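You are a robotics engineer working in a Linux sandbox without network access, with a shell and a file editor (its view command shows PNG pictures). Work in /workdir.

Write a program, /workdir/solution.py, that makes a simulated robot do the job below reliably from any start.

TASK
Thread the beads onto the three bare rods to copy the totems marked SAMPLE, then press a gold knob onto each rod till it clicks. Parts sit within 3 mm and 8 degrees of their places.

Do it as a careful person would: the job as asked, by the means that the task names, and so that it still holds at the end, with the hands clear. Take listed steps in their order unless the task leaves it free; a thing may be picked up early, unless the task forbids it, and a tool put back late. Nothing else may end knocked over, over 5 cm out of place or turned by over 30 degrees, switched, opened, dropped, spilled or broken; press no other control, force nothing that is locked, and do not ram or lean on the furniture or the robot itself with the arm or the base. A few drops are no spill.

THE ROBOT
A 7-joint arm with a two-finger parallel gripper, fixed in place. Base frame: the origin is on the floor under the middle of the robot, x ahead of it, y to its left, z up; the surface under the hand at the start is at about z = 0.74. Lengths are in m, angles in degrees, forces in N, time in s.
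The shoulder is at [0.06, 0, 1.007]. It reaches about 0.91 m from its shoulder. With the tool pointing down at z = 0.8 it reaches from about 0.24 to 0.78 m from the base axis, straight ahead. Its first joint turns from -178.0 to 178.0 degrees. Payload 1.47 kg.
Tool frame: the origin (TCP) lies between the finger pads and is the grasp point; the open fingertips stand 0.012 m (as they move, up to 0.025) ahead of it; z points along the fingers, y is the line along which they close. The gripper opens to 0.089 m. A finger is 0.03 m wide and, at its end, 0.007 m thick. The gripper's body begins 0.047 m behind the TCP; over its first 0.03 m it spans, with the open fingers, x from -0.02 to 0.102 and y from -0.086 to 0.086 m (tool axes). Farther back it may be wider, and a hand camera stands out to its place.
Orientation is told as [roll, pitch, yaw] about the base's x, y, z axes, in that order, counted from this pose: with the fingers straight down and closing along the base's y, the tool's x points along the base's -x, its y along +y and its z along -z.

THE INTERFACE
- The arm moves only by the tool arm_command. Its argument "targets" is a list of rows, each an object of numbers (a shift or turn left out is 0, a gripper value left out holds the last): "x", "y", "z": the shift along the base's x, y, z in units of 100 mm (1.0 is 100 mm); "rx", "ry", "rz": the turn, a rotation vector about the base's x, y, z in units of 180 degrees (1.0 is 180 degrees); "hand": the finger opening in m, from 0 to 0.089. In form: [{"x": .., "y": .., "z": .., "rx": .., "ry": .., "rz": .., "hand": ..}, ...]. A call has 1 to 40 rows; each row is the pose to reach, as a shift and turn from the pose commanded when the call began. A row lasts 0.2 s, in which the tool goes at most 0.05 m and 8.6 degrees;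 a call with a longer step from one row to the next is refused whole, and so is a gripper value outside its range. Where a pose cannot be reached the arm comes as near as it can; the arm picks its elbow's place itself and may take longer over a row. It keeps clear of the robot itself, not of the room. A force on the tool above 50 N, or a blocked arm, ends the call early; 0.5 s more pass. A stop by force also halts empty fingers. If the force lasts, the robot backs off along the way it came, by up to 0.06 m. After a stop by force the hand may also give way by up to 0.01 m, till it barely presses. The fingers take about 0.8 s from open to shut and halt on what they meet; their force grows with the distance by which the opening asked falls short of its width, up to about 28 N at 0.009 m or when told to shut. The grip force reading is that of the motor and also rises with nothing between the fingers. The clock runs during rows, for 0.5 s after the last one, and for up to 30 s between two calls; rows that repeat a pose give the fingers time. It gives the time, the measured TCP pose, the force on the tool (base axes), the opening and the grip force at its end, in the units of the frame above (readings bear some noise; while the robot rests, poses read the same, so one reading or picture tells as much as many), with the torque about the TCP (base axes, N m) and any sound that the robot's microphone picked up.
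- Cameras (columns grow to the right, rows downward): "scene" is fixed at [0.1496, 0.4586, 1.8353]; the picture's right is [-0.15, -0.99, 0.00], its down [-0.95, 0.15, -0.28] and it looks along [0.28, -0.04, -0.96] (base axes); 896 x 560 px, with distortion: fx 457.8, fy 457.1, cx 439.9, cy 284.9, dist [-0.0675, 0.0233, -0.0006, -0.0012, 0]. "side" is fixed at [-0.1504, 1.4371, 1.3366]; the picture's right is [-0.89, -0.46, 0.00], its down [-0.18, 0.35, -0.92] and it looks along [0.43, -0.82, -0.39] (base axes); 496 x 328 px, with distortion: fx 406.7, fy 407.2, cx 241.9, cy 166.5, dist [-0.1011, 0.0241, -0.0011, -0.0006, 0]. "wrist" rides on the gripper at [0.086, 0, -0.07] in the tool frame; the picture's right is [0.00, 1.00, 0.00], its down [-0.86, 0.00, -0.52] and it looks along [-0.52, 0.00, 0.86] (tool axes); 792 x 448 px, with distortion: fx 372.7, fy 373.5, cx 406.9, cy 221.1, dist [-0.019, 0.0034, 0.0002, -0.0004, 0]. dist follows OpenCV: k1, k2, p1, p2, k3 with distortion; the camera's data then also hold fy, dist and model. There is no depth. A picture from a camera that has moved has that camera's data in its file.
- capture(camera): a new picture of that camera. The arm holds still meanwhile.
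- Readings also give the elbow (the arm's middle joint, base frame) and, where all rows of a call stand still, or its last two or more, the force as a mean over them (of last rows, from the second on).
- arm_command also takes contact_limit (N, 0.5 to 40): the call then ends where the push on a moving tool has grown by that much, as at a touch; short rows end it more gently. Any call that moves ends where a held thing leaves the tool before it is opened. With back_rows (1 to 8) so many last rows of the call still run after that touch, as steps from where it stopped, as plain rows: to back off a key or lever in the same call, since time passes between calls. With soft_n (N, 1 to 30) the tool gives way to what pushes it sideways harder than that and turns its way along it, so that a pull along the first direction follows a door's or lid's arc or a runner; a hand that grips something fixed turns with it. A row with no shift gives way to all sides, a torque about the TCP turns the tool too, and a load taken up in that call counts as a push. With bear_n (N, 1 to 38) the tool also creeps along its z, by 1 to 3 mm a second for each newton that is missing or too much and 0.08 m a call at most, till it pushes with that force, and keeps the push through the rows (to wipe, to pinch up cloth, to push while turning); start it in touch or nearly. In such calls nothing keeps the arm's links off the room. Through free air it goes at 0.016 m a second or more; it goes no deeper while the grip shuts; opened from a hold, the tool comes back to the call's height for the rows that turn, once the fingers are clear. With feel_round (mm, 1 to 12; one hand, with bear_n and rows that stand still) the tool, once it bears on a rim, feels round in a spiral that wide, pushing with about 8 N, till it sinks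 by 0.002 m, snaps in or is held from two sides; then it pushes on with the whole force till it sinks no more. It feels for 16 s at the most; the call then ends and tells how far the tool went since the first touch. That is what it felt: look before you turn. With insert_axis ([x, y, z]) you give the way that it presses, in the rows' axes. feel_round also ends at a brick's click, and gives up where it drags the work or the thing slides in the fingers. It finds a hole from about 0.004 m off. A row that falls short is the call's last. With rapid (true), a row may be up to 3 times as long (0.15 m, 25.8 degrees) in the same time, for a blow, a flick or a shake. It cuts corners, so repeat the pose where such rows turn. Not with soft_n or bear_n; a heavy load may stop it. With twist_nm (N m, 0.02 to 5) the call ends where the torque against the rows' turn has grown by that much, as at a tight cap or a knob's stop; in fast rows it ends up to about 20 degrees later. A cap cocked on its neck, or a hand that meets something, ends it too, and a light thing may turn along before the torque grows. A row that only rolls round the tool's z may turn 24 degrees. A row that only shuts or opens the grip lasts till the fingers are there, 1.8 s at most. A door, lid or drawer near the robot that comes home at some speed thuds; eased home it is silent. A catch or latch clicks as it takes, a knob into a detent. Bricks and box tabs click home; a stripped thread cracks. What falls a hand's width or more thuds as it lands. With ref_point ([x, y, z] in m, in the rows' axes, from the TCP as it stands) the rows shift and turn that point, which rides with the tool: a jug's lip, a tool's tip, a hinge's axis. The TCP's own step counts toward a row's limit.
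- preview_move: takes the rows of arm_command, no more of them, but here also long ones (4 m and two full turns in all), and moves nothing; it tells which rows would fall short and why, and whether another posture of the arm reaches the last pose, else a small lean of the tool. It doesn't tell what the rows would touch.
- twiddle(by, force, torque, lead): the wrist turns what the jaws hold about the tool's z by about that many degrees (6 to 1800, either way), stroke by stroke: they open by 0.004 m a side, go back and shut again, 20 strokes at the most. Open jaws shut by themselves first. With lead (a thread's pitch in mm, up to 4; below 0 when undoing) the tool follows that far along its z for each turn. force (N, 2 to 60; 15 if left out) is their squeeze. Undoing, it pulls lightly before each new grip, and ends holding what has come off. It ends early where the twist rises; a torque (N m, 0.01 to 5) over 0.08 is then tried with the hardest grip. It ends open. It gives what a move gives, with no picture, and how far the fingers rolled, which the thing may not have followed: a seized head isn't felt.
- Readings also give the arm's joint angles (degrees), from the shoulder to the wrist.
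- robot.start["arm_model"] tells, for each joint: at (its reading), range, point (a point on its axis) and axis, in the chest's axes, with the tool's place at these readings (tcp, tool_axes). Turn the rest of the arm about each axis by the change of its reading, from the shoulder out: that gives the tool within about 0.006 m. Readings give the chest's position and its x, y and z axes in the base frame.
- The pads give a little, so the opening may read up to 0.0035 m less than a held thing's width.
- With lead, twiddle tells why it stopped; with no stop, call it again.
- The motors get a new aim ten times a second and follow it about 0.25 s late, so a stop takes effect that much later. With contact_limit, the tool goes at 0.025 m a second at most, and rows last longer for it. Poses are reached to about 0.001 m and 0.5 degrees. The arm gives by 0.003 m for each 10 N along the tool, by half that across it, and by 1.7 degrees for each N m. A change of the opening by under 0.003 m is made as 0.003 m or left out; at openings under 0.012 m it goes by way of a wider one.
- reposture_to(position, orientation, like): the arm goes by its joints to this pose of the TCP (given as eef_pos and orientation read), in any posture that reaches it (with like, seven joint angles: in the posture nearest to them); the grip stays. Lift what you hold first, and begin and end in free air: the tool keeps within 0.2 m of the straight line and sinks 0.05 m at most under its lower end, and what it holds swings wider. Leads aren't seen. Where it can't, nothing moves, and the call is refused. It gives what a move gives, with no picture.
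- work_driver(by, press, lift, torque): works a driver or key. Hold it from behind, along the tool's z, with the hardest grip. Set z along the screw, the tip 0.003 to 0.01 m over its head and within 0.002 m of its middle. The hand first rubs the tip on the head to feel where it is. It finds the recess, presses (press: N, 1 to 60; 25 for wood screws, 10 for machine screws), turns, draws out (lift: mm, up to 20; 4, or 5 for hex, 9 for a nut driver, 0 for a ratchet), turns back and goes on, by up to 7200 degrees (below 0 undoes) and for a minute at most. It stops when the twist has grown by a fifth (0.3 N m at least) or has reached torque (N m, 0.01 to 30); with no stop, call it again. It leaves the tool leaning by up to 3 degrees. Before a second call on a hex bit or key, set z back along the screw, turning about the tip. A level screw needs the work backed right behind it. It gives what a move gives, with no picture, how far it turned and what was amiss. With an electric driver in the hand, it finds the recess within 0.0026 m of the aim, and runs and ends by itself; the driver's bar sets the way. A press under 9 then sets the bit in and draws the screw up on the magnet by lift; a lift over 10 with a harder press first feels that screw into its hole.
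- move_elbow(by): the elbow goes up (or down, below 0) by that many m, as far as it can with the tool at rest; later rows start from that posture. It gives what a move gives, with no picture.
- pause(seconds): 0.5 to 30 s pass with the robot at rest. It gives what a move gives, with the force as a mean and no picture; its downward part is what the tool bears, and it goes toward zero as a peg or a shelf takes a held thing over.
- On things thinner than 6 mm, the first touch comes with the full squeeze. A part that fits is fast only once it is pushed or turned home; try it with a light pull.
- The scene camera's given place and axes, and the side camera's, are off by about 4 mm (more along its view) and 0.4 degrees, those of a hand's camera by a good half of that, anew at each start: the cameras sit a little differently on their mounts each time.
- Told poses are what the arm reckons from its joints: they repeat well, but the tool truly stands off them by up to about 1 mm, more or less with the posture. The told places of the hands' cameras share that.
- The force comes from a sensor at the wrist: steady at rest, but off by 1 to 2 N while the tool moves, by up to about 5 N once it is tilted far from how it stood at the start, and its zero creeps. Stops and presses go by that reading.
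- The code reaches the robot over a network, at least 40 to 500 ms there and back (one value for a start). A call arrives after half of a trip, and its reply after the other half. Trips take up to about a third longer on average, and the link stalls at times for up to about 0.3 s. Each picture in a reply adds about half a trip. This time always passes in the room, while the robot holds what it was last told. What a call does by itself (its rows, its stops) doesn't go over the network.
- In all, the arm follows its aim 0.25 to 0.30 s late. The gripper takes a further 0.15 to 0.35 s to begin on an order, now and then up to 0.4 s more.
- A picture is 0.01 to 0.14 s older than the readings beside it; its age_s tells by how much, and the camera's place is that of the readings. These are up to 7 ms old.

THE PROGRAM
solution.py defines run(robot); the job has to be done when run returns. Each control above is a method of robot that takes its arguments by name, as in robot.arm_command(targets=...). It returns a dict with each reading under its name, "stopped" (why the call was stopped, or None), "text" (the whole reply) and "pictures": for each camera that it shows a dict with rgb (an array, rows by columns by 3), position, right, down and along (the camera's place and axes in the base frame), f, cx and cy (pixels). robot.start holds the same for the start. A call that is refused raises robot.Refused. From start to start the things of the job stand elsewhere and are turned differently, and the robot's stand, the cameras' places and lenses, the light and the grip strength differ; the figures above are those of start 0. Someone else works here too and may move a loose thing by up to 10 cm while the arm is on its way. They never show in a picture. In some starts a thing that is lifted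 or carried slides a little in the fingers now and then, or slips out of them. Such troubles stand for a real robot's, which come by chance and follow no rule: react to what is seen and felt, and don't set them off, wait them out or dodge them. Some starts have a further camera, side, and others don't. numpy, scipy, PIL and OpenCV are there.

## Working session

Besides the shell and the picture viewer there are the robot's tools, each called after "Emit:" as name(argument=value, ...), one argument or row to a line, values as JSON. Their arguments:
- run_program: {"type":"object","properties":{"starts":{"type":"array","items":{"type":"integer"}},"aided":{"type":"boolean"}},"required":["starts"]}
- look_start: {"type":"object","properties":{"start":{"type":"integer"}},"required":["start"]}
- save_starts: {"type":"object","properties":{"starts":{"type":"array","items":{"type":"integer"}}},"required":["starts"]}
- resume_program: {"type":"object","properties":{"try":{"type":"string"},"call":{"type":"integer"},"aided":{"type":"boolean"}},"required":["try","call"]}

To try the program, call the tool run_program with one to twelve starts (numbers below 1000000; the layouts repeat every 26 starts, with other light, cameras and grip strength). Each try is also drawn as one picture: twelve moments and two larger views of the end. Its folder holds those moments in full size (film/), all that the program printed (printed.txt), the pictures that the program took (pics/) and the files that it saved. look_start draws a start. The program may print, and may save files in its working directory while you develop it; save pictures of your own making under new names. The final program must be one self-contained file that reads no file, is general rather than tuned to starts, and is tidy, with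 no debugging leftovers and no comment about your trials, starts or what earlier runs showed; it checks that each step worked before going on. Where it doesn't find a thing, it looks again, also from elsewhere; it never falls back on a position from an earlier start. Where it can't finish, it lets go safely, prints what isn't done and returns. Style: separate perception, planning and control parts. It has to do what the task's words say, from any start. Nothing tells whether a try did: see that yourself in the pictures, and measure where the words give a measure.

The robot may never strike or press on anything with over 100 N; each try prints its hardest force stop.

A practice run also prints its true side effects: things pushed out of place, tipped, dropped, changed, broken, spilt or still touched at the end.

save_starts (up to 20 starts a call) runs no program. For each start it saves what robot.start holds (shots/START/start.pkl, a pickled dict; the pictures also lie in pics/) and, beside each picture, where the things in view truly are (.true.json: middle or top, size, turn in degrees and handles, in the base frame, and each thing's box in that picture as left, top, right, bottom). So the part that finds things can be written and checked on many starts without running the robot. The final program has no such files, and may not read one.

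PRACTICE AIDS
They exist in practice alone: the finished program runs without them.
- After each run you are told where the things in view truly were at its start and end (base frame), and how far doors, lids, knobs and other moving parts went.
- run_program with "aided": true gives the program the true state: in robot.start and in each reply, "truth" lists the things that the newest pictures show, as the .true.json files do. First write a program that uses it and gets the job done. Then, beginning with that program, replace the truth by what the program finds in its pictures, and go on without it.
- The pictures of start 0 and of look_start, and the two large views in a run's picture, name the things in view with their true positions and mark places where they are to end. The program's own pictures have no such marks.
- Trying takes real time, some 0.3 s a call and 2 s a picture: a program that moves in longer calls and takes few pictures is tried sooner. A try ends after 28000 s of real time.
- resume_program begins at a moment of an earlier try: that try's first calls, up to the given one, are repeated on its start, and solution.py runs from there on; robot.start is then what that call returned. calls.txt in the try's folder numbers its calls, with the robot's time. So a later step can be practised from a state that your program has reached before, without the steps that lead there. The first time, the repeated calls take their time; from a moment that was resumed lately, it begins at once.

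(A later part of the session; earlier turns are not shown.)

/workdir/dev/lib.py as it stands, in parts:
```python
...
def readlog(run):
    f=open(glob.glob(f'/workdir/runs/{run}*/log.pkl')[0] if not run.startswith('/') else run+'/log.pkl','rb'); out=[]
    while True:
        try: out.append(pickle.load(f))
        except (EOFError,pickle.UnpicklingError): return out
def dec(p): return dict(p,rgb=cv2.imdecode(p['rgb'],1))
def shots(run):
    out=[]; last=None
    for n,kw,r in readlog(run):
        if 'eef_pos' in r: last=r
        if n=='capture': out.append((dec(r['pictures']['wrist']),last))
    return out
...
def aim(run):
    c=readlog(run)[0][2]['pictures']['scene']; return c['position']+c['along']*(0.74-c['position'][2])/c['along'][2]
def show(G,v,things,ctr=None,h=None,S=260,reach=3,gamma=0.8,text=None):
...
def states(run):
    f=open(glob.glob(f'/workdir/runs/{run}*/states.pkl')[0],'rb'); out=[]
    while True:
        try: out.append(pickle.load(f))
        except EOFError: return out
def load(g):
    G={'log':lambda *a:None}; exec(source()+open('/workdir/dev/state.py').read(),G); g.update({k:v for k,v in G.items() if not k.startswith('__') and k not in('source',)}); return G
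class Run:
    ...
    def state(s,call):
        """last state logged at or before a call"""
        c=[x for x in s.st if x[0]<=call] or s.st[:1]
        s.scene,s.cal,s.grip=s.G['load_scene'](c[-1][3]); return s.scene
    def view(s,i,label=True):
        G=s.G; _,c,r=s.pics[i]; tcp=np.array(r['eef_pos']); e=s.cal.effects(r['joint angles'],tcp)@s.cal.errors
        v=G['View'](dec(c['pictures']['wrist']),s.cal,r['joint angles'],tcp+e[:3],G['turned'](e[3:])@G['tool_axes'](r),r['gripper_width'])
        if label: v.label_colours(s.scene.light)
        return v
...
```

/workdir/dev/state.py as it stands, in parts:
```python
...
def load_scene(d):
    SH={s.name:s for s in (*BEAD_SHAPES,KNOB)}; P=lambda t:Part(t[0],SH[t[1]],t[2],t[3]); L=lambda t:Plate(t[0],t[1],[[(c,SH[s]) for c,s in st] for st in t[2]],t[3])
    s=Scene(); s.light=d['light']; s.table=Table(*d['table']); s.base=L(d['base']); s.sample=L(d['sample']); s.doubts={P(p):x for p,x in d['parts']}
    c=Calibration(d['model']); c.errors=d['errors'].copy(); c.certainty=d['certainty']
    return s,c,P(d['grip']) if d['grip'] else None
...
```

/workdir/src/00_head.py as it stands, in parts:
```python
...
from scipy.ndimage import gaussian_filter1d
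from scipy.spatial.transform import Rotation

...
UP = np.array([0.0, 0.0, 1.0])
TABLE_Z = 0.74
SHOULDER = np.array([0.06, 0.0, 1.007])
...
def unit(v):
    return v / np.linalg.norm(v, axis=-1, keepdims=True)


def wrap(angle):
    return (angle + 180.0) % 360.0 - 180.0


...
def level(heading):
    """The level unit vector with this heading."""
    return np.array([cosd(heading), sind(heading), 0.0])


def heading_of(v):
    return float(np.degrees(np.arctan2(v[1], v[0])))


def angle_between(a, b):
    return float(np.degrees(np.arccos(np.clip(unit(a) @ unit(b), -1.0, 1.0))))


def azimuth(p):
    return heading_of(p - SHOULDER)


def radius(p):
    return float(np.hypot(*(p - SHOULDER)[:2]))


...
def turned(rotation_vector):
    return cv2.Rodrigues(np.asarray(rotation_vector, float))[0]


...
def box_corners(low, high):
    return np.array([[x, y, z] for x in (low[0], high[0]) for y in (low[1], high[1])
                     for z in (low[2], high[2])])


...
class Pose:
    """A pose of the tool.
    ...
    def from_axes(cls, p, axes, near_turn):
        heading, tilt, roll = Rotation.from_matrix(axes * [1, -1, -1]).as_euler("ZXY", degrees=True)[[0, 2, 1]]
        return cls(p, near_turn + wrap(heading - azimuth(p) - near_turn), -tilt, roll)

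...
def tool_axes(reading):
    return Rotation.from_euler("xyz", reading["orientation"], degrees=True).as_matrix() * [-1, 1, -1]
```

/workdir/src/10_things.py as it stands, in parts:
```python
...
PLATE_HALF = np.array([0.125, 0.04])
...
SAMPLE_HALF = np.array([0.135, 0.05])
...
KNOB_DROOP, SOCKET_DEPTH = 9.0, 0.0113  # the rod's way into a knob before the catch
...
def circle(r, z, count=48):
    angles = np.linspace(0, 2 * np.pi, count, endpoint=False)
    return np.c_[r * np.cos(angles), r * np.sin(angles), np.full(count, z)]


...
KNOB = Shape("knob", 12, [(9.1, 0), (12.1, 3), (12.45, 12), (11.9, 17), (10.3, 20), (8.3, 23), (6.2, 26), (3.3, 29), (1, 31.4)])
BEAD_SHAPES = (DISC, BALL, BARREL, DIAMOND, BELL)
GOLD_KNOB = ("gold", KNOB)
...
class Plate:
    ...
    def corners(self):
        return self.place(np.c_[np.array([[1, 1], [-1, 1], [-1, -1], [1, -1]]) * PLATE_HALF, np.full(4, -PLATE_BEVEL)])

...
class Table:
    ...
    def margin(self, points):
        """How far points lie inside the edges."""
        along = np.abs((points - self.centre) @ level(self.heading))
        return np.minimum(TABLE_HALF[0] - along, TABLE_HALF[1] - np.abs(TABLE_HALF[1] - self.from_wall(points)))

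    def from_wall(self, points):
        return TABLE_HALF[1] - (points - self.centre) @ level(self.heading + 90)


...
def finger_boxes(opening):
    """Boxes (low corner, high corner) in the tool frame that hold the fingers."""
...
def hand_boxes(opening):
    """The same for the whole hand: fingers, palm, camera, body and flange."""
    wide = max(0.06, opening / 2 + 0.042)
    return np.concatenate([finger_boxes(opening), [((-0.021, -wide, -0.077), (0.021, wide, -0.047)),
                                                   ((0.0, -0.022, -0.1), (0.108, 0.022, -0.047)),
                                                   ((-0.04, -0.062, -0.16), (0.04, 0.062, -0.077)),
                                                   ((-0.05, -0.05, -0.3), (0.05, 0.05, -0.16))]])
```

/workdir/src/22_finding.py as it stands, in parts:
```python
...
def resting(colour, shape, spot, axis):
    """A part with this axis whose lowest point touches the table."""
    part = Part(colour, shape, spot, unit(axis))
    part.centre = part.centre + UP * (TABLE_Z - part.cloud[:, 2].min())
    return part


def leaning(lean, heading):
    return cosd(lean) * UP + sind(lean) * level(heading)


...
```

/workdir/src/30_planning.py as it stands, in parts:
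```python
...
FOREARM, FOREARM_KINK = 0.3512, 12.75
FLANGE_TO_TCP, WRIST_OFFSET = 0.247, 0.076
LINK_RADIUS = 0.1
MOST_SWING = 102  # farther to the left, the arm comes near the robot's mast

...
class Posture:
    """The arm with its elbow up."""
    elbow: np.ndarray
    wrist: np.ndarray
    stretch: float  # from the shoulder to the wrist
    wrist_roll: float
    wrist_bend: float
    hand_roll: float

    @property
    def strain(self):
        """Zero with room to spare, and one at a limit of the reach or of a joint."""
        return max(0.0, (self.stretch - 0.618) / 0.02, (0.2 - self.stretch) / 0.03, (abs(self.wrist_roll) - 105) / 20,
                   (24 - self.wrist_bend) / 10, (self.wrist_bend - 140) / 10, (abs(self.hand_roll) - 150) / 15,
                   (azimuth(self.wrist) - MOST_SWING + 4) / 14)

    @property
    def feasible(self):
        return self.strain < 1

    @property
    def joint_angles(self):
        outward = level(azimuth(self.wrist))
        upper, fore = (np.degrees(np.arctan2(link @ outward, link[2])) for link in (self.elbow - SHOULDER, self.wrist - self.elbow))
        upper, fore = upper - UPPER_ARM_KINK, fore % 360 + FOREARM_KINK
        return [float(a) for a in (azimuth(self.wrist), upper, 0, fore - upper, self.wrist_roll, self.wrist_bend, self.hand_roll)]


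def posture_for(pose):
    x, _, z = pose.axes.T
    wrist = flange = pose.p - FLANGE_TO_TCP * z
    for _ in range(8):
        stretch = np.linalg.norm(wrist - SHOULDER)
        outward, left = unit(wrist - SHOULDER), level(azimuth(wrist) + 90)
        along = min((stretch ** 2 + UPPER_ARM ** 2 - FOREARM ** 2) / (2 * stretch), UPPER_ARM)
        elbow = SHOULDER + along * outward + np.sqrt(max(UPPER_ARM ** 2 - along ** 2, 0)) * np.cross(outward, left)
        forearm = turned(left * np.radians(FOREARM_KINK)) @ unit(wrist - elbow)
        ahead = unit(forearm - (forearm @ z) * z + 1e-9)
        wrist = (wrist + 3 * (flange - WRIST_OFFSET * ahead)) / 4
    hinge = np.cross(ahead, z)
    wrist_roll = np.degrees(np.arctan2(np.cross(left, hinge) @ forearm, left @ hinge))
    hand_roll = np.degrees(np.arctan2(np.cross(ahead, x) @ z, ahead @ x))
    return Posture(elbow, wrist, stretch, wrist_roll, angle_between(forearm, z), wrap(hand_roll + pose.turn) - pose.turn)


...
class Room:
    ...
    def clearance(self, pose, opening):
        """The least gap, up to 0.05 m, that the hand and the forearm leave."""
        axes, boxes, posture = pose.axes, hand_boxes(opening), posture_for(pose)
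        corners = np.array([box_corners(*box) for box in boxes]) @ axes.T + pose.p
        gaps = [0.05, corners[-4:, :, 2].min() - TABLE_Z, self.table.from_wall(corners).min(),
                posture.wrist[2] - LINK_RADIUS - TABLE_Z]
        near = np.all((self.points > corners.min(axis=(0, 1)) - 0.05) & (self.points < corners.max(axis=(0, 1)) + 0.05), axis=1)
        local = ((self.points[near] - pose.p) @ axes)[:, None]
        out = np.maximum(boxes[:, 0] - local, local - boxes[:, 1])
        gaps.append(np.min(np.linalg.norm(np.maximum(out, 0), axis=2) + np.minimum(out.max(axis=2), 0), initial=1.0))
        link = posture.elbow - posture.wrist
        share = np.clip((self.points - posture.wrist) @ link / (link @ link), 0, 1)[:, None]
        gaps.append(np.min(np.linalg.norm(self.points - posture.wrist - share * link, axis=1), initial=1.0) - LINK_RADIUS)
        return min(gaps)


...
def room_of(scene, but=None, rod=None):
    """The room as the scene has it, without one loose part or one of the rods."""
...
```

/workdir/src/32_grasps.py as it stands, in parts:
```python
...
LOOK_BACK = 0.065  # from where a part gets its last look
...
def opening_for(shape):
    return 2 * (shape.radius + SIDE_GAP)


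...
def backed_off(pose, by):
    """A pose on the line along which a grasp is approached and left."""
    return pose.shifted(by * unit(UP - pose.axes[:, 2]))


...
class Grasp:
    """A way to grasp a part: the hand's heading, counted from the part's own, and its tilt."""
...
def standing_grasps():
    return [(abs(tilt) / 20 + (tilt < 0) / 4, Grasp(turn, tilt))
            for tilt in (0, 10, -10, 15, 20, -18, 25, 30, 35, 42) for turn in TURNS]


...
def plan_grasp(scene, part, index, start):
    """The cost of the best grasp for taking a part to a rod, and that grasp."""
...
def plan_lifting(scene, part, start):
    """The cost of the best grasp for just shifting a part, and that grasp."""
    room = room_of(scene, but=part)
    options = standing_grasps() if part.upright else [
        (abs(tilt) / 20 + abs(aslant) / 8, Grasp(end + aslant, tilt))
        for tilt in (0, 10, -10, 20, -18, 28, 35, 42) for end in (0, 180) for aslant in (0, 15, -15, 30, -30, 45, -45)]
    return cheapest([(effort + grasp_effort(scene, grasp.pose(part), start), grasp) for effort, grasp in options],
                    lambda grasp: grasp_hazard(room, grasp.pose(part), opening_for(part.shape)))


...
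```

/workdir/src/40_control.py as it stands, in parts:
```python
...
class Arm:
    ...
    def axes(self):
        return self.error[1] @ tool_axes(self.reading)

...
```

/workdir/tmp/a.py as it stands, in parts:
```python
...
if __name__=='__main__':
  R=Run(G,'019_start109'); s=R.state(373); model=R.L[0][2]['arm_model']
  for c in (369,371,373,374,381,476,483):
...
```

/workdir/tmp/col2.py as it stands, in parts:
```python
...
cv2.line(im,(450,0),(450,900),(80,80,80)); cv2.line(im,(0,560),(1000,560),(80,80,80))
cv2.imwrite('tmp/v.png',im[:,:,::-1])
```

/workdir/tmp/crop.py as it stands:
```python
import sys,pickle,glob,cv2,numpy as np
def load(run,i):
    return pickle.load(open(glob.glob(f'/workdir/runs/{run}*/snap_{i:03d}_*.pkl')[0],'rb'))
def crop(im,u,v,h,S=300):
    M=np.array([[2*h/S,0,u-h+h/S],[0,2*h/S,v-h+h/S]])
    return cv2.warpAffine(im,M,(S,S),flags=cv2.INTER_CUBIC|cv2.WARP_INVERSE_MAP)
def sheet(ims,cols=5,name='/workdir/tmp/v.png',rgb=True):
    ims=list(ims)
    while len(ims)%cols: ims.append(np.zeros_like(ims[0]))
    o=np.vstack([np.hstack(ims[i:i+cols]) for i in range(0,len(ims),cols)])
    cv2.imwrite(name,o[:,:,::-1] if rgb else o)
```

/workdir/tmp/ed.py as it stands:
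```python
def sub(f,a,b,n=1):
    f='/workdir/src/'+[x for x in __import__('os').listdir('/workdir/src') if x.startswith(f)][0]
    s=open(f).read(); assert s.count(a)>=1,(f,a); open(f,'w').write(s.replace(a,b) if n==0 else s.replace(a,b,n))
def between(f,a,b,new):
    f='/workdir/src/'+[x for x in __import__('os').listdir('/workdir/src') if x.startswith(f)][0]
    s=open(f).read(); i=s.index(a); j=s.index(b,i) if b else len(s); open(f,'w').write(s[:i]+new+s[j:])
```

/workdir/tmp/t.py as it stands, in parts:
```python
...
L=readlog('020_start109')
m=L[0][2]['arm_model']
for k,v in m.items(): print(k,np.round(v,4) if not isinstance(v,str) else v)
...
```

```bash
cd /workdir; cat > tmp/armfit.py <<'E'
import sys; sys.path.insert(0,'dev')
from lib import *
G=load(globals())
L=readlog('021_start0'); M=L[0][2]['arm_model']
def chain(q):
    P,A=np.array(M['point']),np.array(M['axis']); P+=SHOULDER-P[0]
    for j,ch in enumerate(np.radians(np.subtract(q,M['at']))):
        T=turned(A[j]*ch).T; P[j:],A[j:]=(P[j:]-P[j])@T+P[j],A[j:]@T
    return P,A
def spheres(q):
    P,A=chain(q); W=P[5]; f=A[4]; h=A[5]; z=A[6]; ahead=np.cross(z,h); ahead*=np.sign(ahead@(P[6]-W)); E=P[3]; e=A[3]
    S=[]
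    for back,side,r in ((0.33,0,.05),(0.27,0,.05),(0.2,0,.047),(0.15,0.01,.047),(0.11,0.05,.04),(0.06,0.08,.04),(0,0.075,.05),(0,0,.05)):
        S.append((W-back*f+side*h,r))
    S+=[(E,.055),(E+0.09*e,.055),(W+0.076*ahead,.05)]
    return S,(W,f,h,E,e)
def proj(p,x):
    R=np.array([p['right'],p['down'],p['along']]); l=(x-p['position'])@R.T
    K=np.array([[p['f'],0,p['cx']],[0,p['fy'],p['cy']],[0,0,1]])
    return cv2.projectPoints(l[None],np.zeros(3),np.zeros(3),K,np.array(p['dist'],float))[0].ravel(),p['f']/l[2]
ims={'scene':[],'side':[]}
for n,kw,r in L:
    if 'joint angles' in r: last=r
    if n=='capture':
        c=kw['camera']; p=dec(r['pictures'][c]); S,(W,f,h,E,e)=spheres(last['joint angles'])
        if c=='scene':
            pose=Pose.from_axes(np.array(last['eef_pos']),tool_axes(last),0); po=posture_for(pose); x,_,z=pose.axes.T
            ah=unit(f-(f@z)*z); print(np.round(last['joint angles']),'h.hinge',round(h@np.cross(ah,z),2),'e.left',round(e@level(azimuth(W)+90),2),W-po.wrist,E-po.elbow,(E-W)@f)
        ctr,sc=proj(p,W-0.1*f); hh=0.3*sc; k=200/hh
        im=crop(p['rgb'],ctr[0],ctr[1],hh,400).copy()
        for x,rad in S:
            u,s=proj(p,x); cv2.circle(im,tuple(np.int32((u-ctr+hh)*k)),int(rad*s*k),(255,0,0),1,cv2.LINE_AA)
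        ims[c].append(im)
a,b=ims['scene'],ims['side']
cv2.imwrite('tmp/v.png',np.vstack([np.hstack(x) for x in (a[:4],b[:4],a[4:],b[4:])])[...,::-1])
E
python3 tmp/armfit.py
```

```text
[42. 15.  4. 80. -1. 85.  0.] h.hinge 1.0 e.left 1.0 [ 0.0007 -0.0001 -0.0004] [ 0.0025 -0.0019 -0.0002] -0.34254853000000035
[29. 11. -4. 99.  2. 35. -2.] h.hinge 1.0 e.left 1.0 [-0.0009  0.0019  0.    ] [-0.0017  0.0035 -0.    ] -0.3425485299999999
[ 28.  53.  -2.  18.  -4. 117. -37.] h.hinge 1.0 e.left 1.0 [-0.0003  0.0009 -0.0005] [ 0.0129  0.0066 -0.0252] -0.34254852999999985
[ 28.  48.  -3.  26.  -4. 114. -36.] h.hinge 1.0 e.left 1.0 [-0.0004  0.0004 -0.    ] [-0.0037 -0.0013  0.0065] -0.3425485299999998
[ 44.  11.  -5.  94. -41.  93. 113.] h.hinge 1.0 e.left 1.0 [-0.0007  0.0004 -0.0009] [-0.0026  0.0027  0.0001] -0.3425485300000001
[   1.   11.   -0.   94.   42.   93. -114.] h.hinge 1.0 e.left 1.0 [-0.0004  0.0004  0.0001] [-0.0004  0.0002  0.0002] -0.3425485300000001
[ -9.  -6.   9. 105.   1.  81.  -1.] h.hinge 1.0 e.left 1.0 [-0.0002  0.0012 -0.0002] [-0.0002  0.0043 -0.    ] -0.34254852999999985
[-7. 20.  7. 94. -5. 22.  3.] h.hinge 1.0 e.left 1.0 [ 0.0001 -0.0051 -0.0002] [ 0.0001 -0.0102 -0.0002] -0.34254852999999996
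```

View /workdir/tmp/v.png

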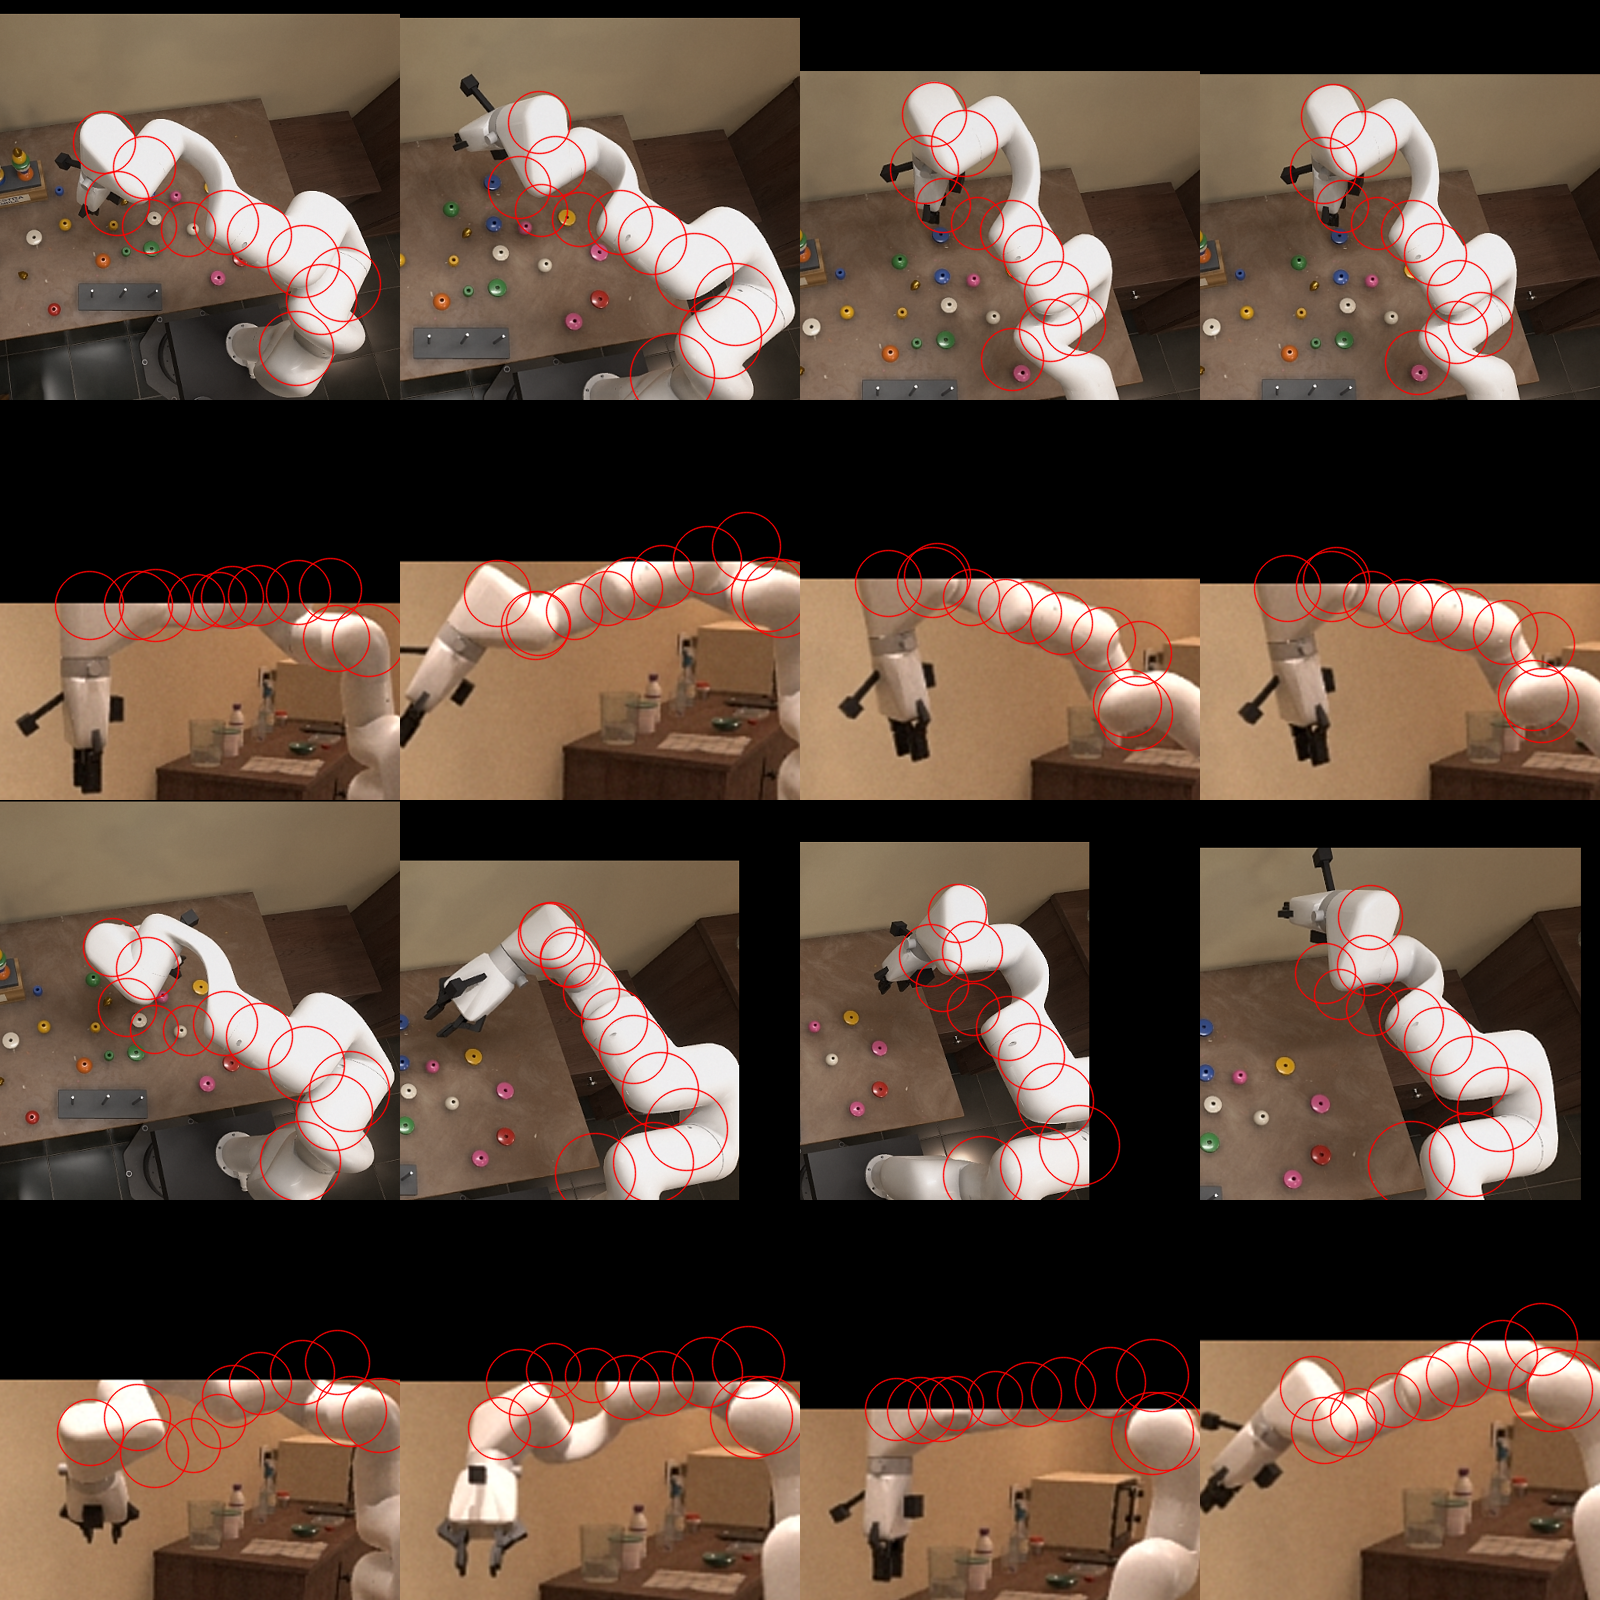

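```bash
cd /workdir; python3 - <<'E'
s=open('tmp/armfit.py').read()
s=s.replace("(0.33,0,.05),(0.27,0,.05),(0.2,0,.047),(0.15,0.01,.047),(0.11,0.05,.04),(0.06,0.08,.04),(0,0.075,.05),(0,0,.05)","(0.31,0,.055),(0.25,0,.055),(0.19,0,.05),(0.14,-0.02,.05),(0.1,-0.06,.04),(0.05,-0.075,.04),(0,-0.06,.052),(0,0.01,.052)").replace("(E+0.09*e,.055)","(E-0.075*e,.06),(W-0.32*f-0.06*e,.06)")
s=s.replace("        ims[c].append(im)","""        ax=tool_axes(last)
        for b in hand_boxes(0.04)[-4:]:
            u=np.array([proj(p,x)[0] for x in box_corners(*b)@ax.T+last['eef_pos']]); cv2.polylines(im,[cv2.convexHull(np.int32((u-ctr+hh)*k))],True,(0,255,0),1,cv2.LINE_AA)
        ims[c].append(im)""").replace("ctr,sc=proj(p,W-0.1*f); hh=0.3*sc; k=200/hh","ctr,sc=proj(p,W-0.1*f if c=='scene' else np.array(last['eef_pos'])*0.6+0.4*W); hh=(0.3 if c=='scene' else 0.2)*sc; k=200/hh")
s=s.replace("(a[:4],b[:4],a[4:],b[4:])","([a[0],a[2],a[4],a[7]],[b[0],b[1],b[5],b[6]])")
open('tmp/armfit.py','w').write(s)
E
python3 tmp/armfit.py >/dev/null
```

```text
(no output)
```

View /workdir/tmp/v.png

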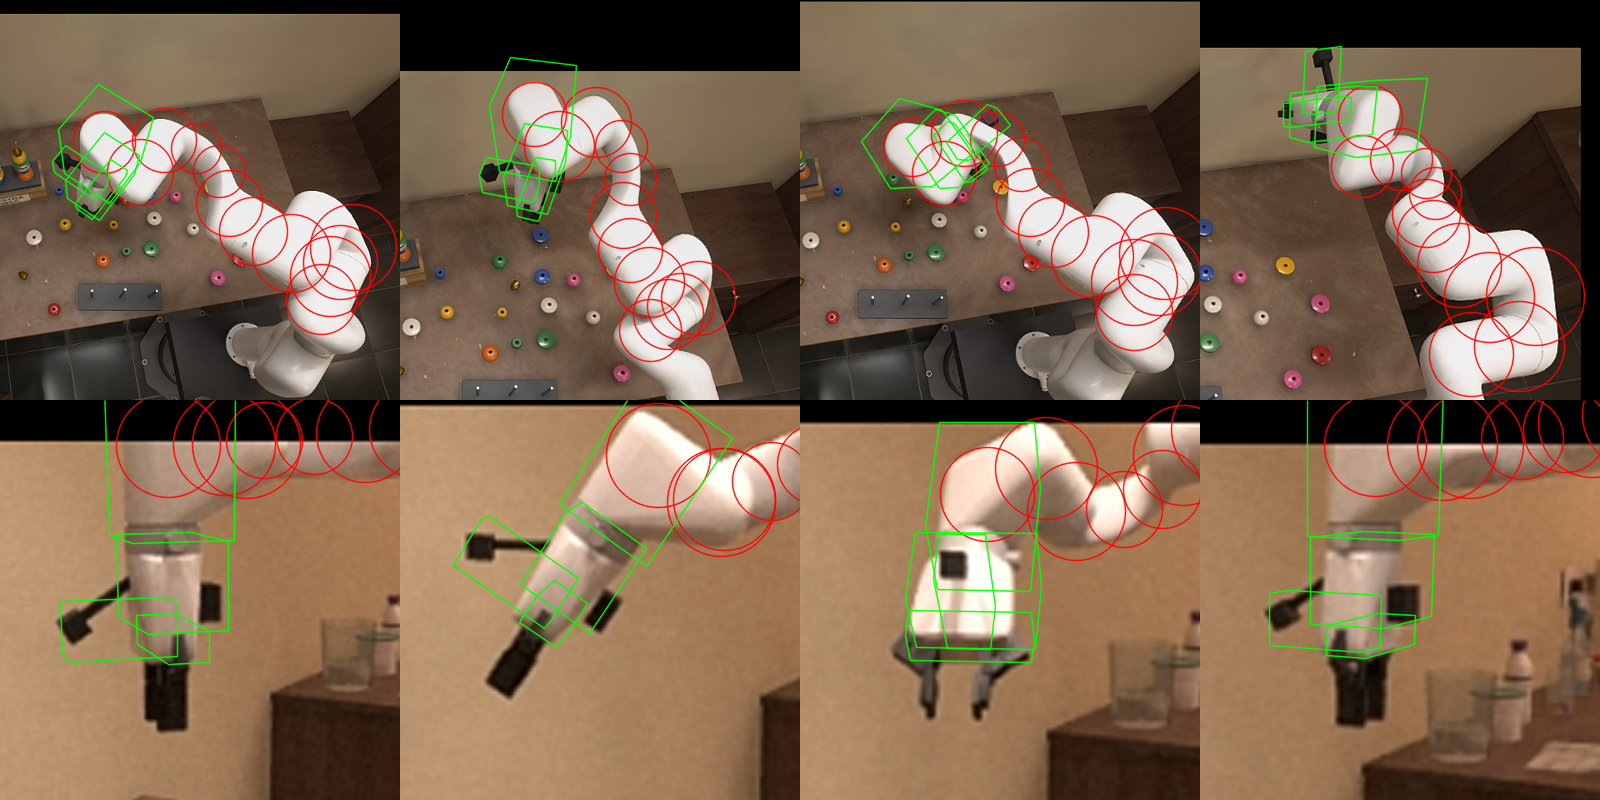

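```bash
cd /workdir; cat > tmp/t.py <<'E'
import sys; sys.path.insert(0,'dev')
from lib import *
G=load(globals())
F=np.array([(0,0.01),(0,-0.06),(0.05,-0.075),(0.1,-0.06),(0.14,-0.02),(0.19,0),(0.25,0),(0.31,0)]); RAD=np.array([.052,.052,.04,.04,.05,.05,.055,.055])
allw=[]
for run in ['019_start109','020_start109','020_start86','020_start106','020_start113','020_start114','020_start111']:
    R=Run(G,run); M=R.L[0][2]['arm_model']
    def chain(q):
        P,A=np.array(M['point']),np.array(M['axis']); P+=SHOULDER-P[0]
        for j,ch in enumerate(np.radians(np.subtract(q,M['at']))):
            T=turned(A[j]*ch).T; P[j:],A[j:]=(P[j:]-P[j])@T+P[j],A[j:]@T
        return P,A
    least=[]
    for i,(n,kw,r) in enumerate(R.L):
        if 'joint angles' not in r or i<45: continue
        P,A=chain(r['joint angles']); act=P[5]-F[:,:1]*A[4]+F[:,1:]*A[5]
        pose=Pose.from_axes(np.array(r['eef_pos']),tool_axes(r),0); po=posture_for(pose); z=pose.axes[:,2]
        f=turned(level(azimuth(po.wrist)+90)*np.radians(FOREARM_KINK))@unit(po.wrist-po.elbow); h=np.cross(unit(f-(f@z)*z),z)
        pl=po.wrist-F[:,:1]*f+F[:,1:]*h
        if pose.p[2]<0.95: allw.append(np.r_[np.linalg.norm(act-pl,axis=1),(pl-act)[:,2]])
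        if any('leant' in k for k in r) or i%3==0:
            s=R.state(i); pts=room_of(s).points
            g=lambda c:(np.linalg.norm(pts[:,None]-c,axis=2)-RAD).min(axis=0)
            least.append((g(act).min(),g(pl).min(),i))
            if any('leant' in k for k in r): print(run,i,'LEANT',g(act),g(pl),r['joint angles'])
    print(run,np.array(sorted(least)[:3]).round(3).tolist())
allw=np.array(allw); print(np.percentile(allw,[50,90,99,100],axis=0))
E
python3 tmp/t.py
```

```text
019_start109 374 LEANT [ 0.0396 -0.0208  0.0037  0.0226  0.0644  0.1103  0.1506  0.2018] [0.0699 0.0036 0.0419 0.0782 0.1239 0.1706 0.2096 0.259 ] [23.8, 61.3, 41.5, 81.1, 9.9, 33.7, -85.9]
019_start109 375 LEANT [0.0692 0.0135 0.032  0.0552 0.0965 0.1422 0.1816 0.2316] [0.0964 0.0348 0.066  0.1027 0.1484 0.1959 0.2352 0.2844] [22.6, 56.5, 42.3, 83.1, 10.4, 37.0, -83.1]
019_start109 381 LEANT [ 0.0398 -0.022   0.0031  0.0238  0.0664  0.1127  0.1531  0.2044] [0.0695 0.0037 0.0423 0.0789 0.1247 0.1716 0.2109 0.2604] [24.1, 60.6, 40.8, 81.9, 11.1, 32.9, -86.2]
019_start109 382 LEANT [0.0691 0.0123 0.0314 0.0559 0.0979 0.144  0.1835 0.2336] [0.0954 0.0339 0.0657 0.1031 0.1489 0.1965 0.2361 0.2854] [23.0, 55.9, 41.6, 83.8, 11.6, 36.3, -83.4]
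019_start109 388 LEANT [ 0.0392 -0.0219  0.0031  0.0226  0.0647  0.1107  0.151   0.2023] [0.0694 0.0033 0.042  0.0783 0.1241 0.1709 0.21   0.2595] [23.9, 61.1, 41.3, 81.5, 10.0, 33.5, -85.9]
019_start109 389 LEANT [0.0713 0.0142 0.0337 0.0576 0.0994 0.1451 0.1843 0.2341] [0.0974 0.0357 0.0672 0.1041 0.1499 0.1973 0.2366 0.2857] [23.5, 55.8, 41.2, 83.3, 12.0, 37.0, -84.0]
019_start109 396 LEANT [ 0.0391 -0.0225  0.0026  0.0227  0.0651  0.1112  0.1517  0.2029] [0.0692 0.0031 0.0419 0.0782 0.1239 0.1708 0.2099 0.2593] [24.1, 60.9, 40.9, 81.6, 10.8, 33.2, -86.1]
019_start109 397 LEANT [0.0693 0.0122 0.0317 0.0556 0.0974 0.1433 0.1827 0.2327] [0.0958 0.034  0.0658 0.1031 0.1488 0.1963 0.2358 0.285 ] [23.0, 56.1, 41.8, 83.6, 11.4, 36.4, -83.3]
019_start109 403 LEANT [ 0.0386 -0.0231  0.002   0.0227  0.0654  0.1118  0.1523  0.2037] [0.068  0.0021 0.0408 0.0773 0.1231 0.17   0.2093 0.2588] [24.3, 60.7, 40.4, 81.6, 11.8, 33.6, -87.0]
019_start109 404 LEANT [0.07   0.0135 0.0322 0.0566 0.0984 0.1444 0.1838 0.2338] [0.096  0.0345 0.0659 0.1029 0.1487 0.1962 0.2357 0.285 ] [23.2, 55.9, 41.3, 83.3, 12.2, 36.9, -84.1]
019_start109 411 LEANT [ 0.0396 -0.0234  0.0025  0.0245  0.0676  0.1141  0.1547  0.2059] [0.068  0.0024 0.0414 0.078  0.1238 0.1709 0.2102 0.2598] [24.7, 60.1, 39.8, 82.2, 12.7, 32.8, -86.9]
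019_start109 412 LEANT [0.071  0.0137 0.033  0.0582 0.1005 0.1466 0.1861 0.2361] [0.0965 0.035  0.0669 0.1043 0.1501 0.1976 0.2372 0.2864] [23.7, 55.3, 40.6, 83.8, 13.1, 36.2, -84.0]
019_start109 419 LEANT [ 0.0395 -0.0233  0.0025  0.0242  0.0673  0.1137  0.1541  0.2053] [0.0672 0.0012 0.0403 0.0767 0.1225 0.1695 0.2088 0.2584] [25.0, 60.2, 39.4, 81.7, 13.4, 33.4, -87.4]
019_start109 420 LEANT [0.071  0.0135 0.033  0.0581 0.1005 0.1466 0.186  0.2359] [0.0958 0.0342 0.0658 0.1029 0.1487 0.1963 0.2358 0.2851] [24.0, 55.3, 40.2, 83.5, 13.8, 36.7, -84.6]
019_start109 427 LEANT [ 0.0388 -0.0247  0.0017  0.0238  0.0671  0.1135  0.154   0.2052] [0.0667 0.0007 0.0399 0.0762 0.122  0.169  0.2083 0.2579] [25.4, 60.1, 38.8, 81.7, 14.1, 33.5, -88.2]
019_start109 428 LEANT [0.0716 0.0137 0.0334 0.0587 0.1013 0.1474 0.1868 0.2366] [0.0962 0.0346 0.0661 0.1032 0.149  0.1965 0.2359 0.2852] [24.3, 55.1, 39.8, 83.5, 14.5, 36.8, -85.4]
019_start109 436 LEANT [ 0.0401 -0.0246  0.0025  0.0251  0.0686  0.1149  0.1552  0.2062] [0.0667 0.0009 0.0404 0.0768 0.1225 0.1697 0.209  0.2586] [25.8, 59.8, 38.4, 81.9, 15.0, 33.4, -88.3]
019_start109 437 LEANT [0.0726 0.0149 0.0344 0.0603 0.103  0.1492 0.1886 0.2384] [0.0961 0.0344 0.0662 0.1034 0.1492 0.1967 0.2362 0.2854] [24.7, 54.7, 39.1, 83.5, 15.2, 36.7, -85.3]
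019_start109 444 LEANT [ 0.0403 -0.0252  0.0026  0.0254  0.0688  0.1151  0.1552  0.2061] [0.0668 0.0007 0.0399 0.0765 0.1221 0.1693 0.2084 0.2578] [26.2, 59.7, 38.0, 82.0, 15.3, 33.3, -88.3]
019_start109 445 LEANT [0.0726 0.0141 0.0344 0.0605 0.1034 0.1497 0.1891 0.2389] [0.096  0.0344 0.0664 0.1039 0.1496 0.1972 0.2368 0.2861] [25.0, 54.5, 38.8, 83.8, 15.6, 36.5, -85.4]
019_start109 452 LEANT [ 0.0397 -0.0247  0.0024  0.0254  0.069   0.1155  0.1559  0.2069] [ 0.0653 -0.0008  0.0387  0.0749  0.1207  0.1678  0.2071  0.2568] [26.3, 59.6, 37.5, 81.6, 16.1, 34.0, -89.5]
019_start109 453 LEANT [0.0733 0.0152 0.0351 0.061  0.1039 0.15   0.1894 0.2391] [0.096  0.0344 0.0659 0.1028 0.1486 0.1961 0.2355 0.2847] [25.3, 54.5, 38.3, 83.2, 16.4, 37.4, -86.4]
019_start109 460 LEANT [ 0.0395 -0.026   0.0019  0.0248  0.0684  0.1147  0.155   0.2059] [ 0.0656 -0.0008  0.0383  0.0749  0.1206  0.1677  0.2068  0.2563] [26.6, 59.7, 37.3, 81.6, 16.4, 33.8, -89.4]
019_start109 461 LEANT [0.0741 0.0156 0.0359 0.0619 0.1049 0.151  0.1902 0.2399] [0.0965 0.0348 0.0666 0.1037 0.1494 0.1969 0.2363 0.2855] [25.6, 54.3, 38.0, 83.3, 16.6, 37.1, -86.4]
019_start109 468 LEANT [ 0.0397 -0.0267  0.0015  0.0258  0.0699  0.1165  0.157   0.2081] [0.0653 0.0001 0.0403 0.0765 0.1221 0.1695 0.209  0.2586] [26.4, 59.2, 37.4, 82.6, 17.6, 32.8, -89.6]
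019_start109 469 LEANT [0.0722 0.0129 0.0334 0.0609 0.1045 0.1511 0.1908 0.2406] [0.0955 0.0341 0.0662 0.1042 0.1499 0.1976 0.2373 0.2868] [25.5, 54.0, 37.9, 84.2, 17.8, 36.1, -86.5]
019_start109 476 LEANT [ 0.039  -0.0271  0.0015  0.0249  0.0687  0.115   0.1553  0.2063] [ 0.0649 -0.0014  0.038   0.0746  0.1203  0.1675  0.2066  0.2561] [27.0, 59.5, 36.7, 81.8, 17.1, 34.1, -89.8]
019_start109 477 LEANT [0.075  0.0165 0.0367 0.0632 0.1062 0.1524 0.1917 0.2413] [0.0969 0.0353 0.0669 0.104  0.1498 0.1973 0.2367 0.2859] [25.9, 54.0, 37.5, 83.3, 17.3, 37.4, -86.8]
019_start109 [[-0.027, -0.001, 476.0], [-0.027, 0.0, 468.0], [-0.026, -0.001, 460.0]]
020_start109 [[0.004, 0.01, 414.0], [0.06, 0.063, 315.0], [0.061, 0.058, 336.0]]
020_start86 [[0.093, 0.097, 324.0], [0.117, 0.119, 141.0], [0.127, 0.131, 345.0]]
020_start106 [[0.058, 0.057, 240.0], [0.064, 0.063, 132.0], [0.073, 0.071, 495.0]]
020_start113 [[0.079, 0.079, 480.0], [0.08, 0.081, 447.0], [0.086, 0.088, 495.0]]
020_start114 [[0.074, 0.077, 432.0], [0.085, 0.088, 399.0], [0.094, 0.09, 57.0]]
020_start111 [[0.027, 0.021, 483.0], [0.072, 0.074, 207.0], [0.085, 0.091, 312.0]]
[[0.0031 0.0039 0.0056 0.0068 0.0078 0.0094 0.0114 0.0135 0.0002 0.0003 0.0004 0.0005 0.0005 0.0005 0.0005 0.0005]
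 [0.012  0.0153 0.022  0.0269 0.0302 0.0364 0.0439 0.052  0.0013 0.0018 0.0023 0.0031 0.0035 0.004  0.0051 0.0061]
 [0.0279 0.0355 0.0544 0.0668 0.0725 0.0859 0.1055 0.1253 0.0185 0.0201 0.0234 0.0261 0.0276 0.0301 0.0337 0.0372]
 [0.0306 0.0393 0.0593 0.0722 0.0777 0.0916 0.1122 0.133  0.0209 0.0228 0.0267 0.0299 0.0316 0.0346 0.0389 0.0431]]
```

```bash
cd /workdir; python3 - <<'E'
import sys; sys.path.insert(0,'tmp')
from ed import *
sub('30','''LINK_RADIUS = 0.1
''','''# Spheres that hold the forearm: how far each lies before the wrist and to the right, and its radius
FOREARM_SPHERES = np.array([(0.0, -0.01, 0.062), (0.0, 0.06, 0.064), (0.05, 0.075, 0.056), (0.1, 0.06, 0.058),
                            (0.14, 0.02, 0.068), (0.19, 0.0, 0.072), (0.25, 0.0, 0.08), (0.31, 0.0, 0.085)])
ELBOW_RADIUS, ELBOW_OFFSET = 0.07, 0.075
''')
sub('30','''    hand_roll: float

''','''    hand_roll: float
    spheres: np.ndarray  # the middles of spheres that hold the forearm and the elbow

''')
sub('30','''    return Posture(elbow, wrist, stretch, wrist_roll, angle_between(forearm, z), wrap(hand_roll + pose.turn) - pose.turn)
''','''    spheres = np.r_[wrist - FOREARM_SPHERES[:, :2] @ [forearm, hinge], [elbow, elbow - ELBOW_OFFSET * left]]
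    return Posture(elbow, wrist, stretch, wrist_roll, angle_between(forearm, z), wrap(hand_roll + pose.turn) - pose.turn, spheres)
''')
between('30','''        gaps = [0.05, corners''','''        near = np.all''','''        radii = np.r_[FOREARM_SPHERES[:, 2], ELBOW_RADIUS, ELBOW_RADIUS]
        gaps = [0.05, corners[len(finger_boxes(opening)):, :, 2].min() - TABLE_Z, self.table.from_wall(corners).min(),
                (posture.spheres[:, 2] - radii).min() - TABLE_Z, (cdist(self.points, posture.spheres) - radii).min()]
''')
between('30','''        link = posture.elbow - posture.wrist''','''        return min(gaps)''','')
sub('00','from scipy.spatial.transform','from scipy.spatial.distance import cdist\nfrom scipy.spatial.transform')
sub('10','''fingers, palm, camera, body and flange''','''fingers, palm, camera, body, plug and flange''')
sub('10','''(0.04, 0.062, -0.077)),
''','''(0.04, 0.062, -0.077)),
                                                   ((-0.056, -0.022, -0.118), (0.0, 0.022, -0.077)),
''')
E
grep -n LINK_RADIUS src/*; cat > tmp/t.py <<'E'
import sys; sys.path.insert(0,'dev')
from lib import *
G=load(globals())
R=Run(G,'020_start109'); s=R.state(480)
k=[p for p in s.parts if p.shape is KNOB][0]
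room=room_of(s,but=k)
for end in (0,180):
  for asl in (0,15,-15,30,-30,45,-45,60,-60):
    row=[]
    for tilt in (0,10,-10,20,-18,28,35,42,-28,-40):
        g=Grasp(end+asl,tilt).pose(k); o=opening_for(KNOB)
        ps=[g,backed_off(g,.015),backed_off(g,.04),backed_off(g,LOOK_BACK)]
        st=max(posture_for(p).strain for p in ps); gap=[room.clearance(p,o) for p in ps]
        row.append(f'{st:4.1f}/{min(gap)*1000:4.0f}' if st<1 else '    -    ')
    print(end,asl,f'turn {g.turn:5.0f}',*row)
t=time.time(); print(plan_grasp(s,k,2,Pose(s.base.centre)),plan_lifting(s,k,Pose(s.base.centre)),time.time()-t)
E
python3 tmp/t.py
```

```text
0 0 turn   102     -         -         -         -         -         -         -         -         -         -    
0 15 turn   117     -         -         -         -         -         -         -         -      0.5/  21  0.1/  -3
0 -15 turn    87     -         -         -         -         -         -         -         -         -         -    
0 30 turn   132     -         -         -         -      0.3/  36     -         -         -      0.0/  21  0.0/  -3
0 -30 turn    72     -         -         -         -         -         -         -         -         -         -    
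0 45 turn   147     -         -      1.0/  24     -      0.0/  40     -         -         -      0.0/   8  0.0/ -10
0 -45 turn    57     -         -         -      0.7/   2     -      0.1/   3  0.0/   3  0.0/   3     -         -    
0 60 turn   163     -         -      0.7/  22     -      0.4/  37     -         -         -      0.3/   3     -    
0 -60 turn    42     -         -         -      0.0/   6     -      0.0/   9  0.0/  11  0.0/   5     -         -    
180 0 turn   -76     -         -         -         -         -         -         -         -         -         -    
180 15 turn   -61     -         -         -         -         -      0.5/  10  0.3/  22  0.1/  34     -         -    
180 -15 turn   -91     -         -         -         -         -         -         -         -         -         -    
180 30 turn   -47     -         -         -      0.1/  -4     -      0.0/   9  0.0/  10  0.0/  -1     -         -    
180 -30 turn  -106     -         -         -         -         -         -         -         -         -         -    
180 45 turn   -32     -      1.0/ -18     -      0.0/  -4     -      0.0/   8  0.0/  -5  0.0/ -12     -         -    
180 -45 turn  -121     -         -         -         -      0.9/   2     -         -         -      0.1/   3  0.0/  -3
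180 60 turn   -17     -      0.7/ -19     -      0.0/  -4     -      0.3/   3     -         -         -         -    
180 -60 turn  -137     -         -         -         -      0.1/   5     -         -         -      0.0/   9  0.0/  -3
(inf, None) (np.float64(4.225689248139852), Grasp(aslant=195, tilt=35)) 0.41512179374694824
```

```bash
cd /workdir; cat > tmp/mc.py <<'E'
import sys; sys.path.insert(0,'dev')
from lib import *
G=load(globals()); rng=np.random.default_rng(int(sys.argv[1])); N=int(sys.argv[2])
runs=['020_start109','020_start86','020_start106','020_start113','020_start114','020_start111','019_start81','019_start105','019_start110']
bad=0;tot=0
for run in runs[int(sys.argv[1])%2::2]:
    st=states(run); first=[x for x in st if x[2]=='pick'][0][3]; s0=load_scene(first)[0]; spots=[p.centre for p in s0.parts]
    s=load_scene(first)[0]; s.base.stacks=[list(x)+[GOLD_KNOB] for x in s.sample.stacks]; s.doubts={}
    for n in range(N):
        p=spots[rng.integers(len(spots))]+level(rng.uniform(0,360))*rng.uniform(0,0.1)*(n%2)
        loc=lambda pl:np.abs([(p-pl.centre)@level(pl.heading),(p-pl.centre)@level(pl.heading+90)])
        if (loc(s.base)<PLATE_HALF+0.03).all() or (loc(s.sample)<SAMPLE_HALF+0.03).all() or s.table.margin(p)<0.03: continue
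        k=resting('gold',KNOB,p,leaning(90+KNOB_DROOP,rng.uniform(0,360))); s.doubts={k:0.5}; tot+=1
        c,g=plan_lifting(s,k,Pose(s.base.centre))
        if g is None:
            bad+=1; print(run,n%2,'r %.2f az %.0f'%(radius(p),azimuth(p)),'rel heading %.0f'%wrap(heading_of(k.axis)-azimuth(p)),'base',(loc(s.base)-PLATE_HALF).round(3),'r %.2f'%radius(s.base.centre),'sample',(loc(s.sample)-SAMPLE_HALF).round(3),'wall %.2f'%s.table.from_wall(p),flush=True)
print(bad,tot)
E
(python3 tmp/mc.py 0 150 > tmp/mc0.txt & python3 tmp/mc.py 1 150 > tmp/mc1.txt; wait); cat tmp/mc0.txt tmp/mc1.txt
```

```text
020_start109 0 r 0.81 az 57 rel heading -97 base [0.256 0.039] r 0.48 sample [0.083 0.16 ] wall 0.39
020_start106 1 r 0.83 az 94 rel heading -89 base [ 0.356 -0.032] r 0.56 sample [0.289 0.086] wall 0.45
2 715
019_start105 1 r 0.84 az 72 rel heading 57 base [0.069 0.217] r 0.52 sample [-0.118  0.079] wall 0.20
019_start105 1 r 0.84 az 74 rel heading -64 base [0.096 0.204] r 0.52 sample [-0.09   0.091] wall 0.21
2 579
```

```bash
cd /workdir; python3 - <<'E'
import sys; sys.path.insert(0,'tmp')
from ed import *
sub('32','''for tilt in (0, 10, -10, 20, -18, 28, 35, 42) for end in (0, 180) for aslant in (0, 15, -15, 30, -30, 45, -45)]''','''for tilt in (0, 10, -10, 20, -18, 28, -28, 35, 42, 50) for end in (0, 180) for aslant in range(-60, 61, 15)]''')
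sub('32','(0, 10, -10, 15, 20, -18, 25, 30, 35, 42)','(0, 10, -10, 15, 20, -18, 25, 30, 35, 42, 50)')
s=open('tmp/mc.py').read()
s=s.replace("k=resting('gold',KNOB,p,leaning(90+KNOB_DROOP,rng.uniform(0,360)));","k=resting('red',BEAD_SHAPES[rng.integers(5)],p,UP);").replace("list(x)+[GOLD_KNOB]","list(x)[:-1]").replace("'rel heading %.0f'%wrap(heading_of(k.axis)-azimuth(p))","k.shape.name")
open('tmp/mcb.py','w').write(s)
E
(python3 tmp/mc.py 0 150 > tmp/mc0.txt & python3 tmp/mc.py 1 150 > tmp/mc1.txt; wait); cat tmp/mc0.txt tmp/mc1.txt; (python3 tmp/mcb.py 0 150 > tmp/mc0.txt & python3 tmp/mcb.py 1 150 > tmp/mc1.txt; wait); cat tmp/mc0.txt tmp/mc1.txt
```

```text
0 715
019_start105 1 r 0.84 az 72 rel heading 57 base [0.069 0.217] r 0.52 sample [-0.118  0.079] wall 0.20
1 579
020_start106 1 r 0.89 az 46 disc base [0.002 0.309] r 0.56 sample [0.137 0.077] wall 0.11
020_start106 1 r 0.90 az 43 disc base [0.057 0.324] r 0.56 sample [0.194 0.091] wall 0.10
2 723
020_start113 1 r 0.90 az 38 diamond base [0.029 0.322] r 0.53 sample [ 0.091 -0.049] wall 0.06
020_start113 1 r 0.89 az 27 diamond base [0.185 0.289] r 0.53 sample [ 0.243 -0.002] wall 0.10
2 571
```

```bash
cd /workdir; cat tmp/c.py; python3 tmp/c.py 020_start109 429 447; grep -n "press" runs/020_start111/dev.txt | tail -4
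```

```text
"""calls: run c1 c2 ..."""
import sys; sys.path.insert(0,'dev')
from lib import *
L=readlog(sys.argv[1])
for i in map(int,sys.argv[2:]):
    n,kw,r=L[i]; t=kw.get('targets',[{}])
    print(i,n,len(t),{k:round(v,3) for k,v in t[-1].items()},{k:v for k,v in kw.items() if k!='targets'},{k:(v[:170] if isinstance(v,str) else v) for k,v in r.items() if k not in('truth','pictures','elbow','chest position','chest axes','clock','text','torque','grip_force') and v is not None})
429 capture 1 {} {'camera': 'wrist'} {'taken': ''}
447 arm_command 2 {'x': 0.001, 'y': 0.0, 'z': 0.199, 'rx': -0.0, 'ry': -0.0, 'rz': -0.0} {} {'eef_pos': [0.4344, 0.3839, 0.9588], 'orientation': [-0.5, -0.1, -134.2], 'ft_force': [0.0, 0.8, 0.2], 'gripper_width': 0.0325, 'joint angles': [66.5, 14.1, -23.3, 101.9, 6.6, 65.3, -4.7], "joints allow a turn about the tool's z of": [210.0, -170.0]}
253:c460 p88 t685 pressed [-0.2  0.4 -2.5] [-0.5  0.9 16.9]
271:c501 p94 t765 press (np.int64(0), 0) True [ 0.5  0.4 -9.2] [0.3 0.5 0.2]
274:c510 p95 t777 press (np.int64(0), 0) True [ 0.2  0.3 -9. ] [ 0.3  0.5 -0.7]
276:c519 p95 t784 pressed [ -1.1   0.2 -10.9] [-3.5  1.1 16.9]
```

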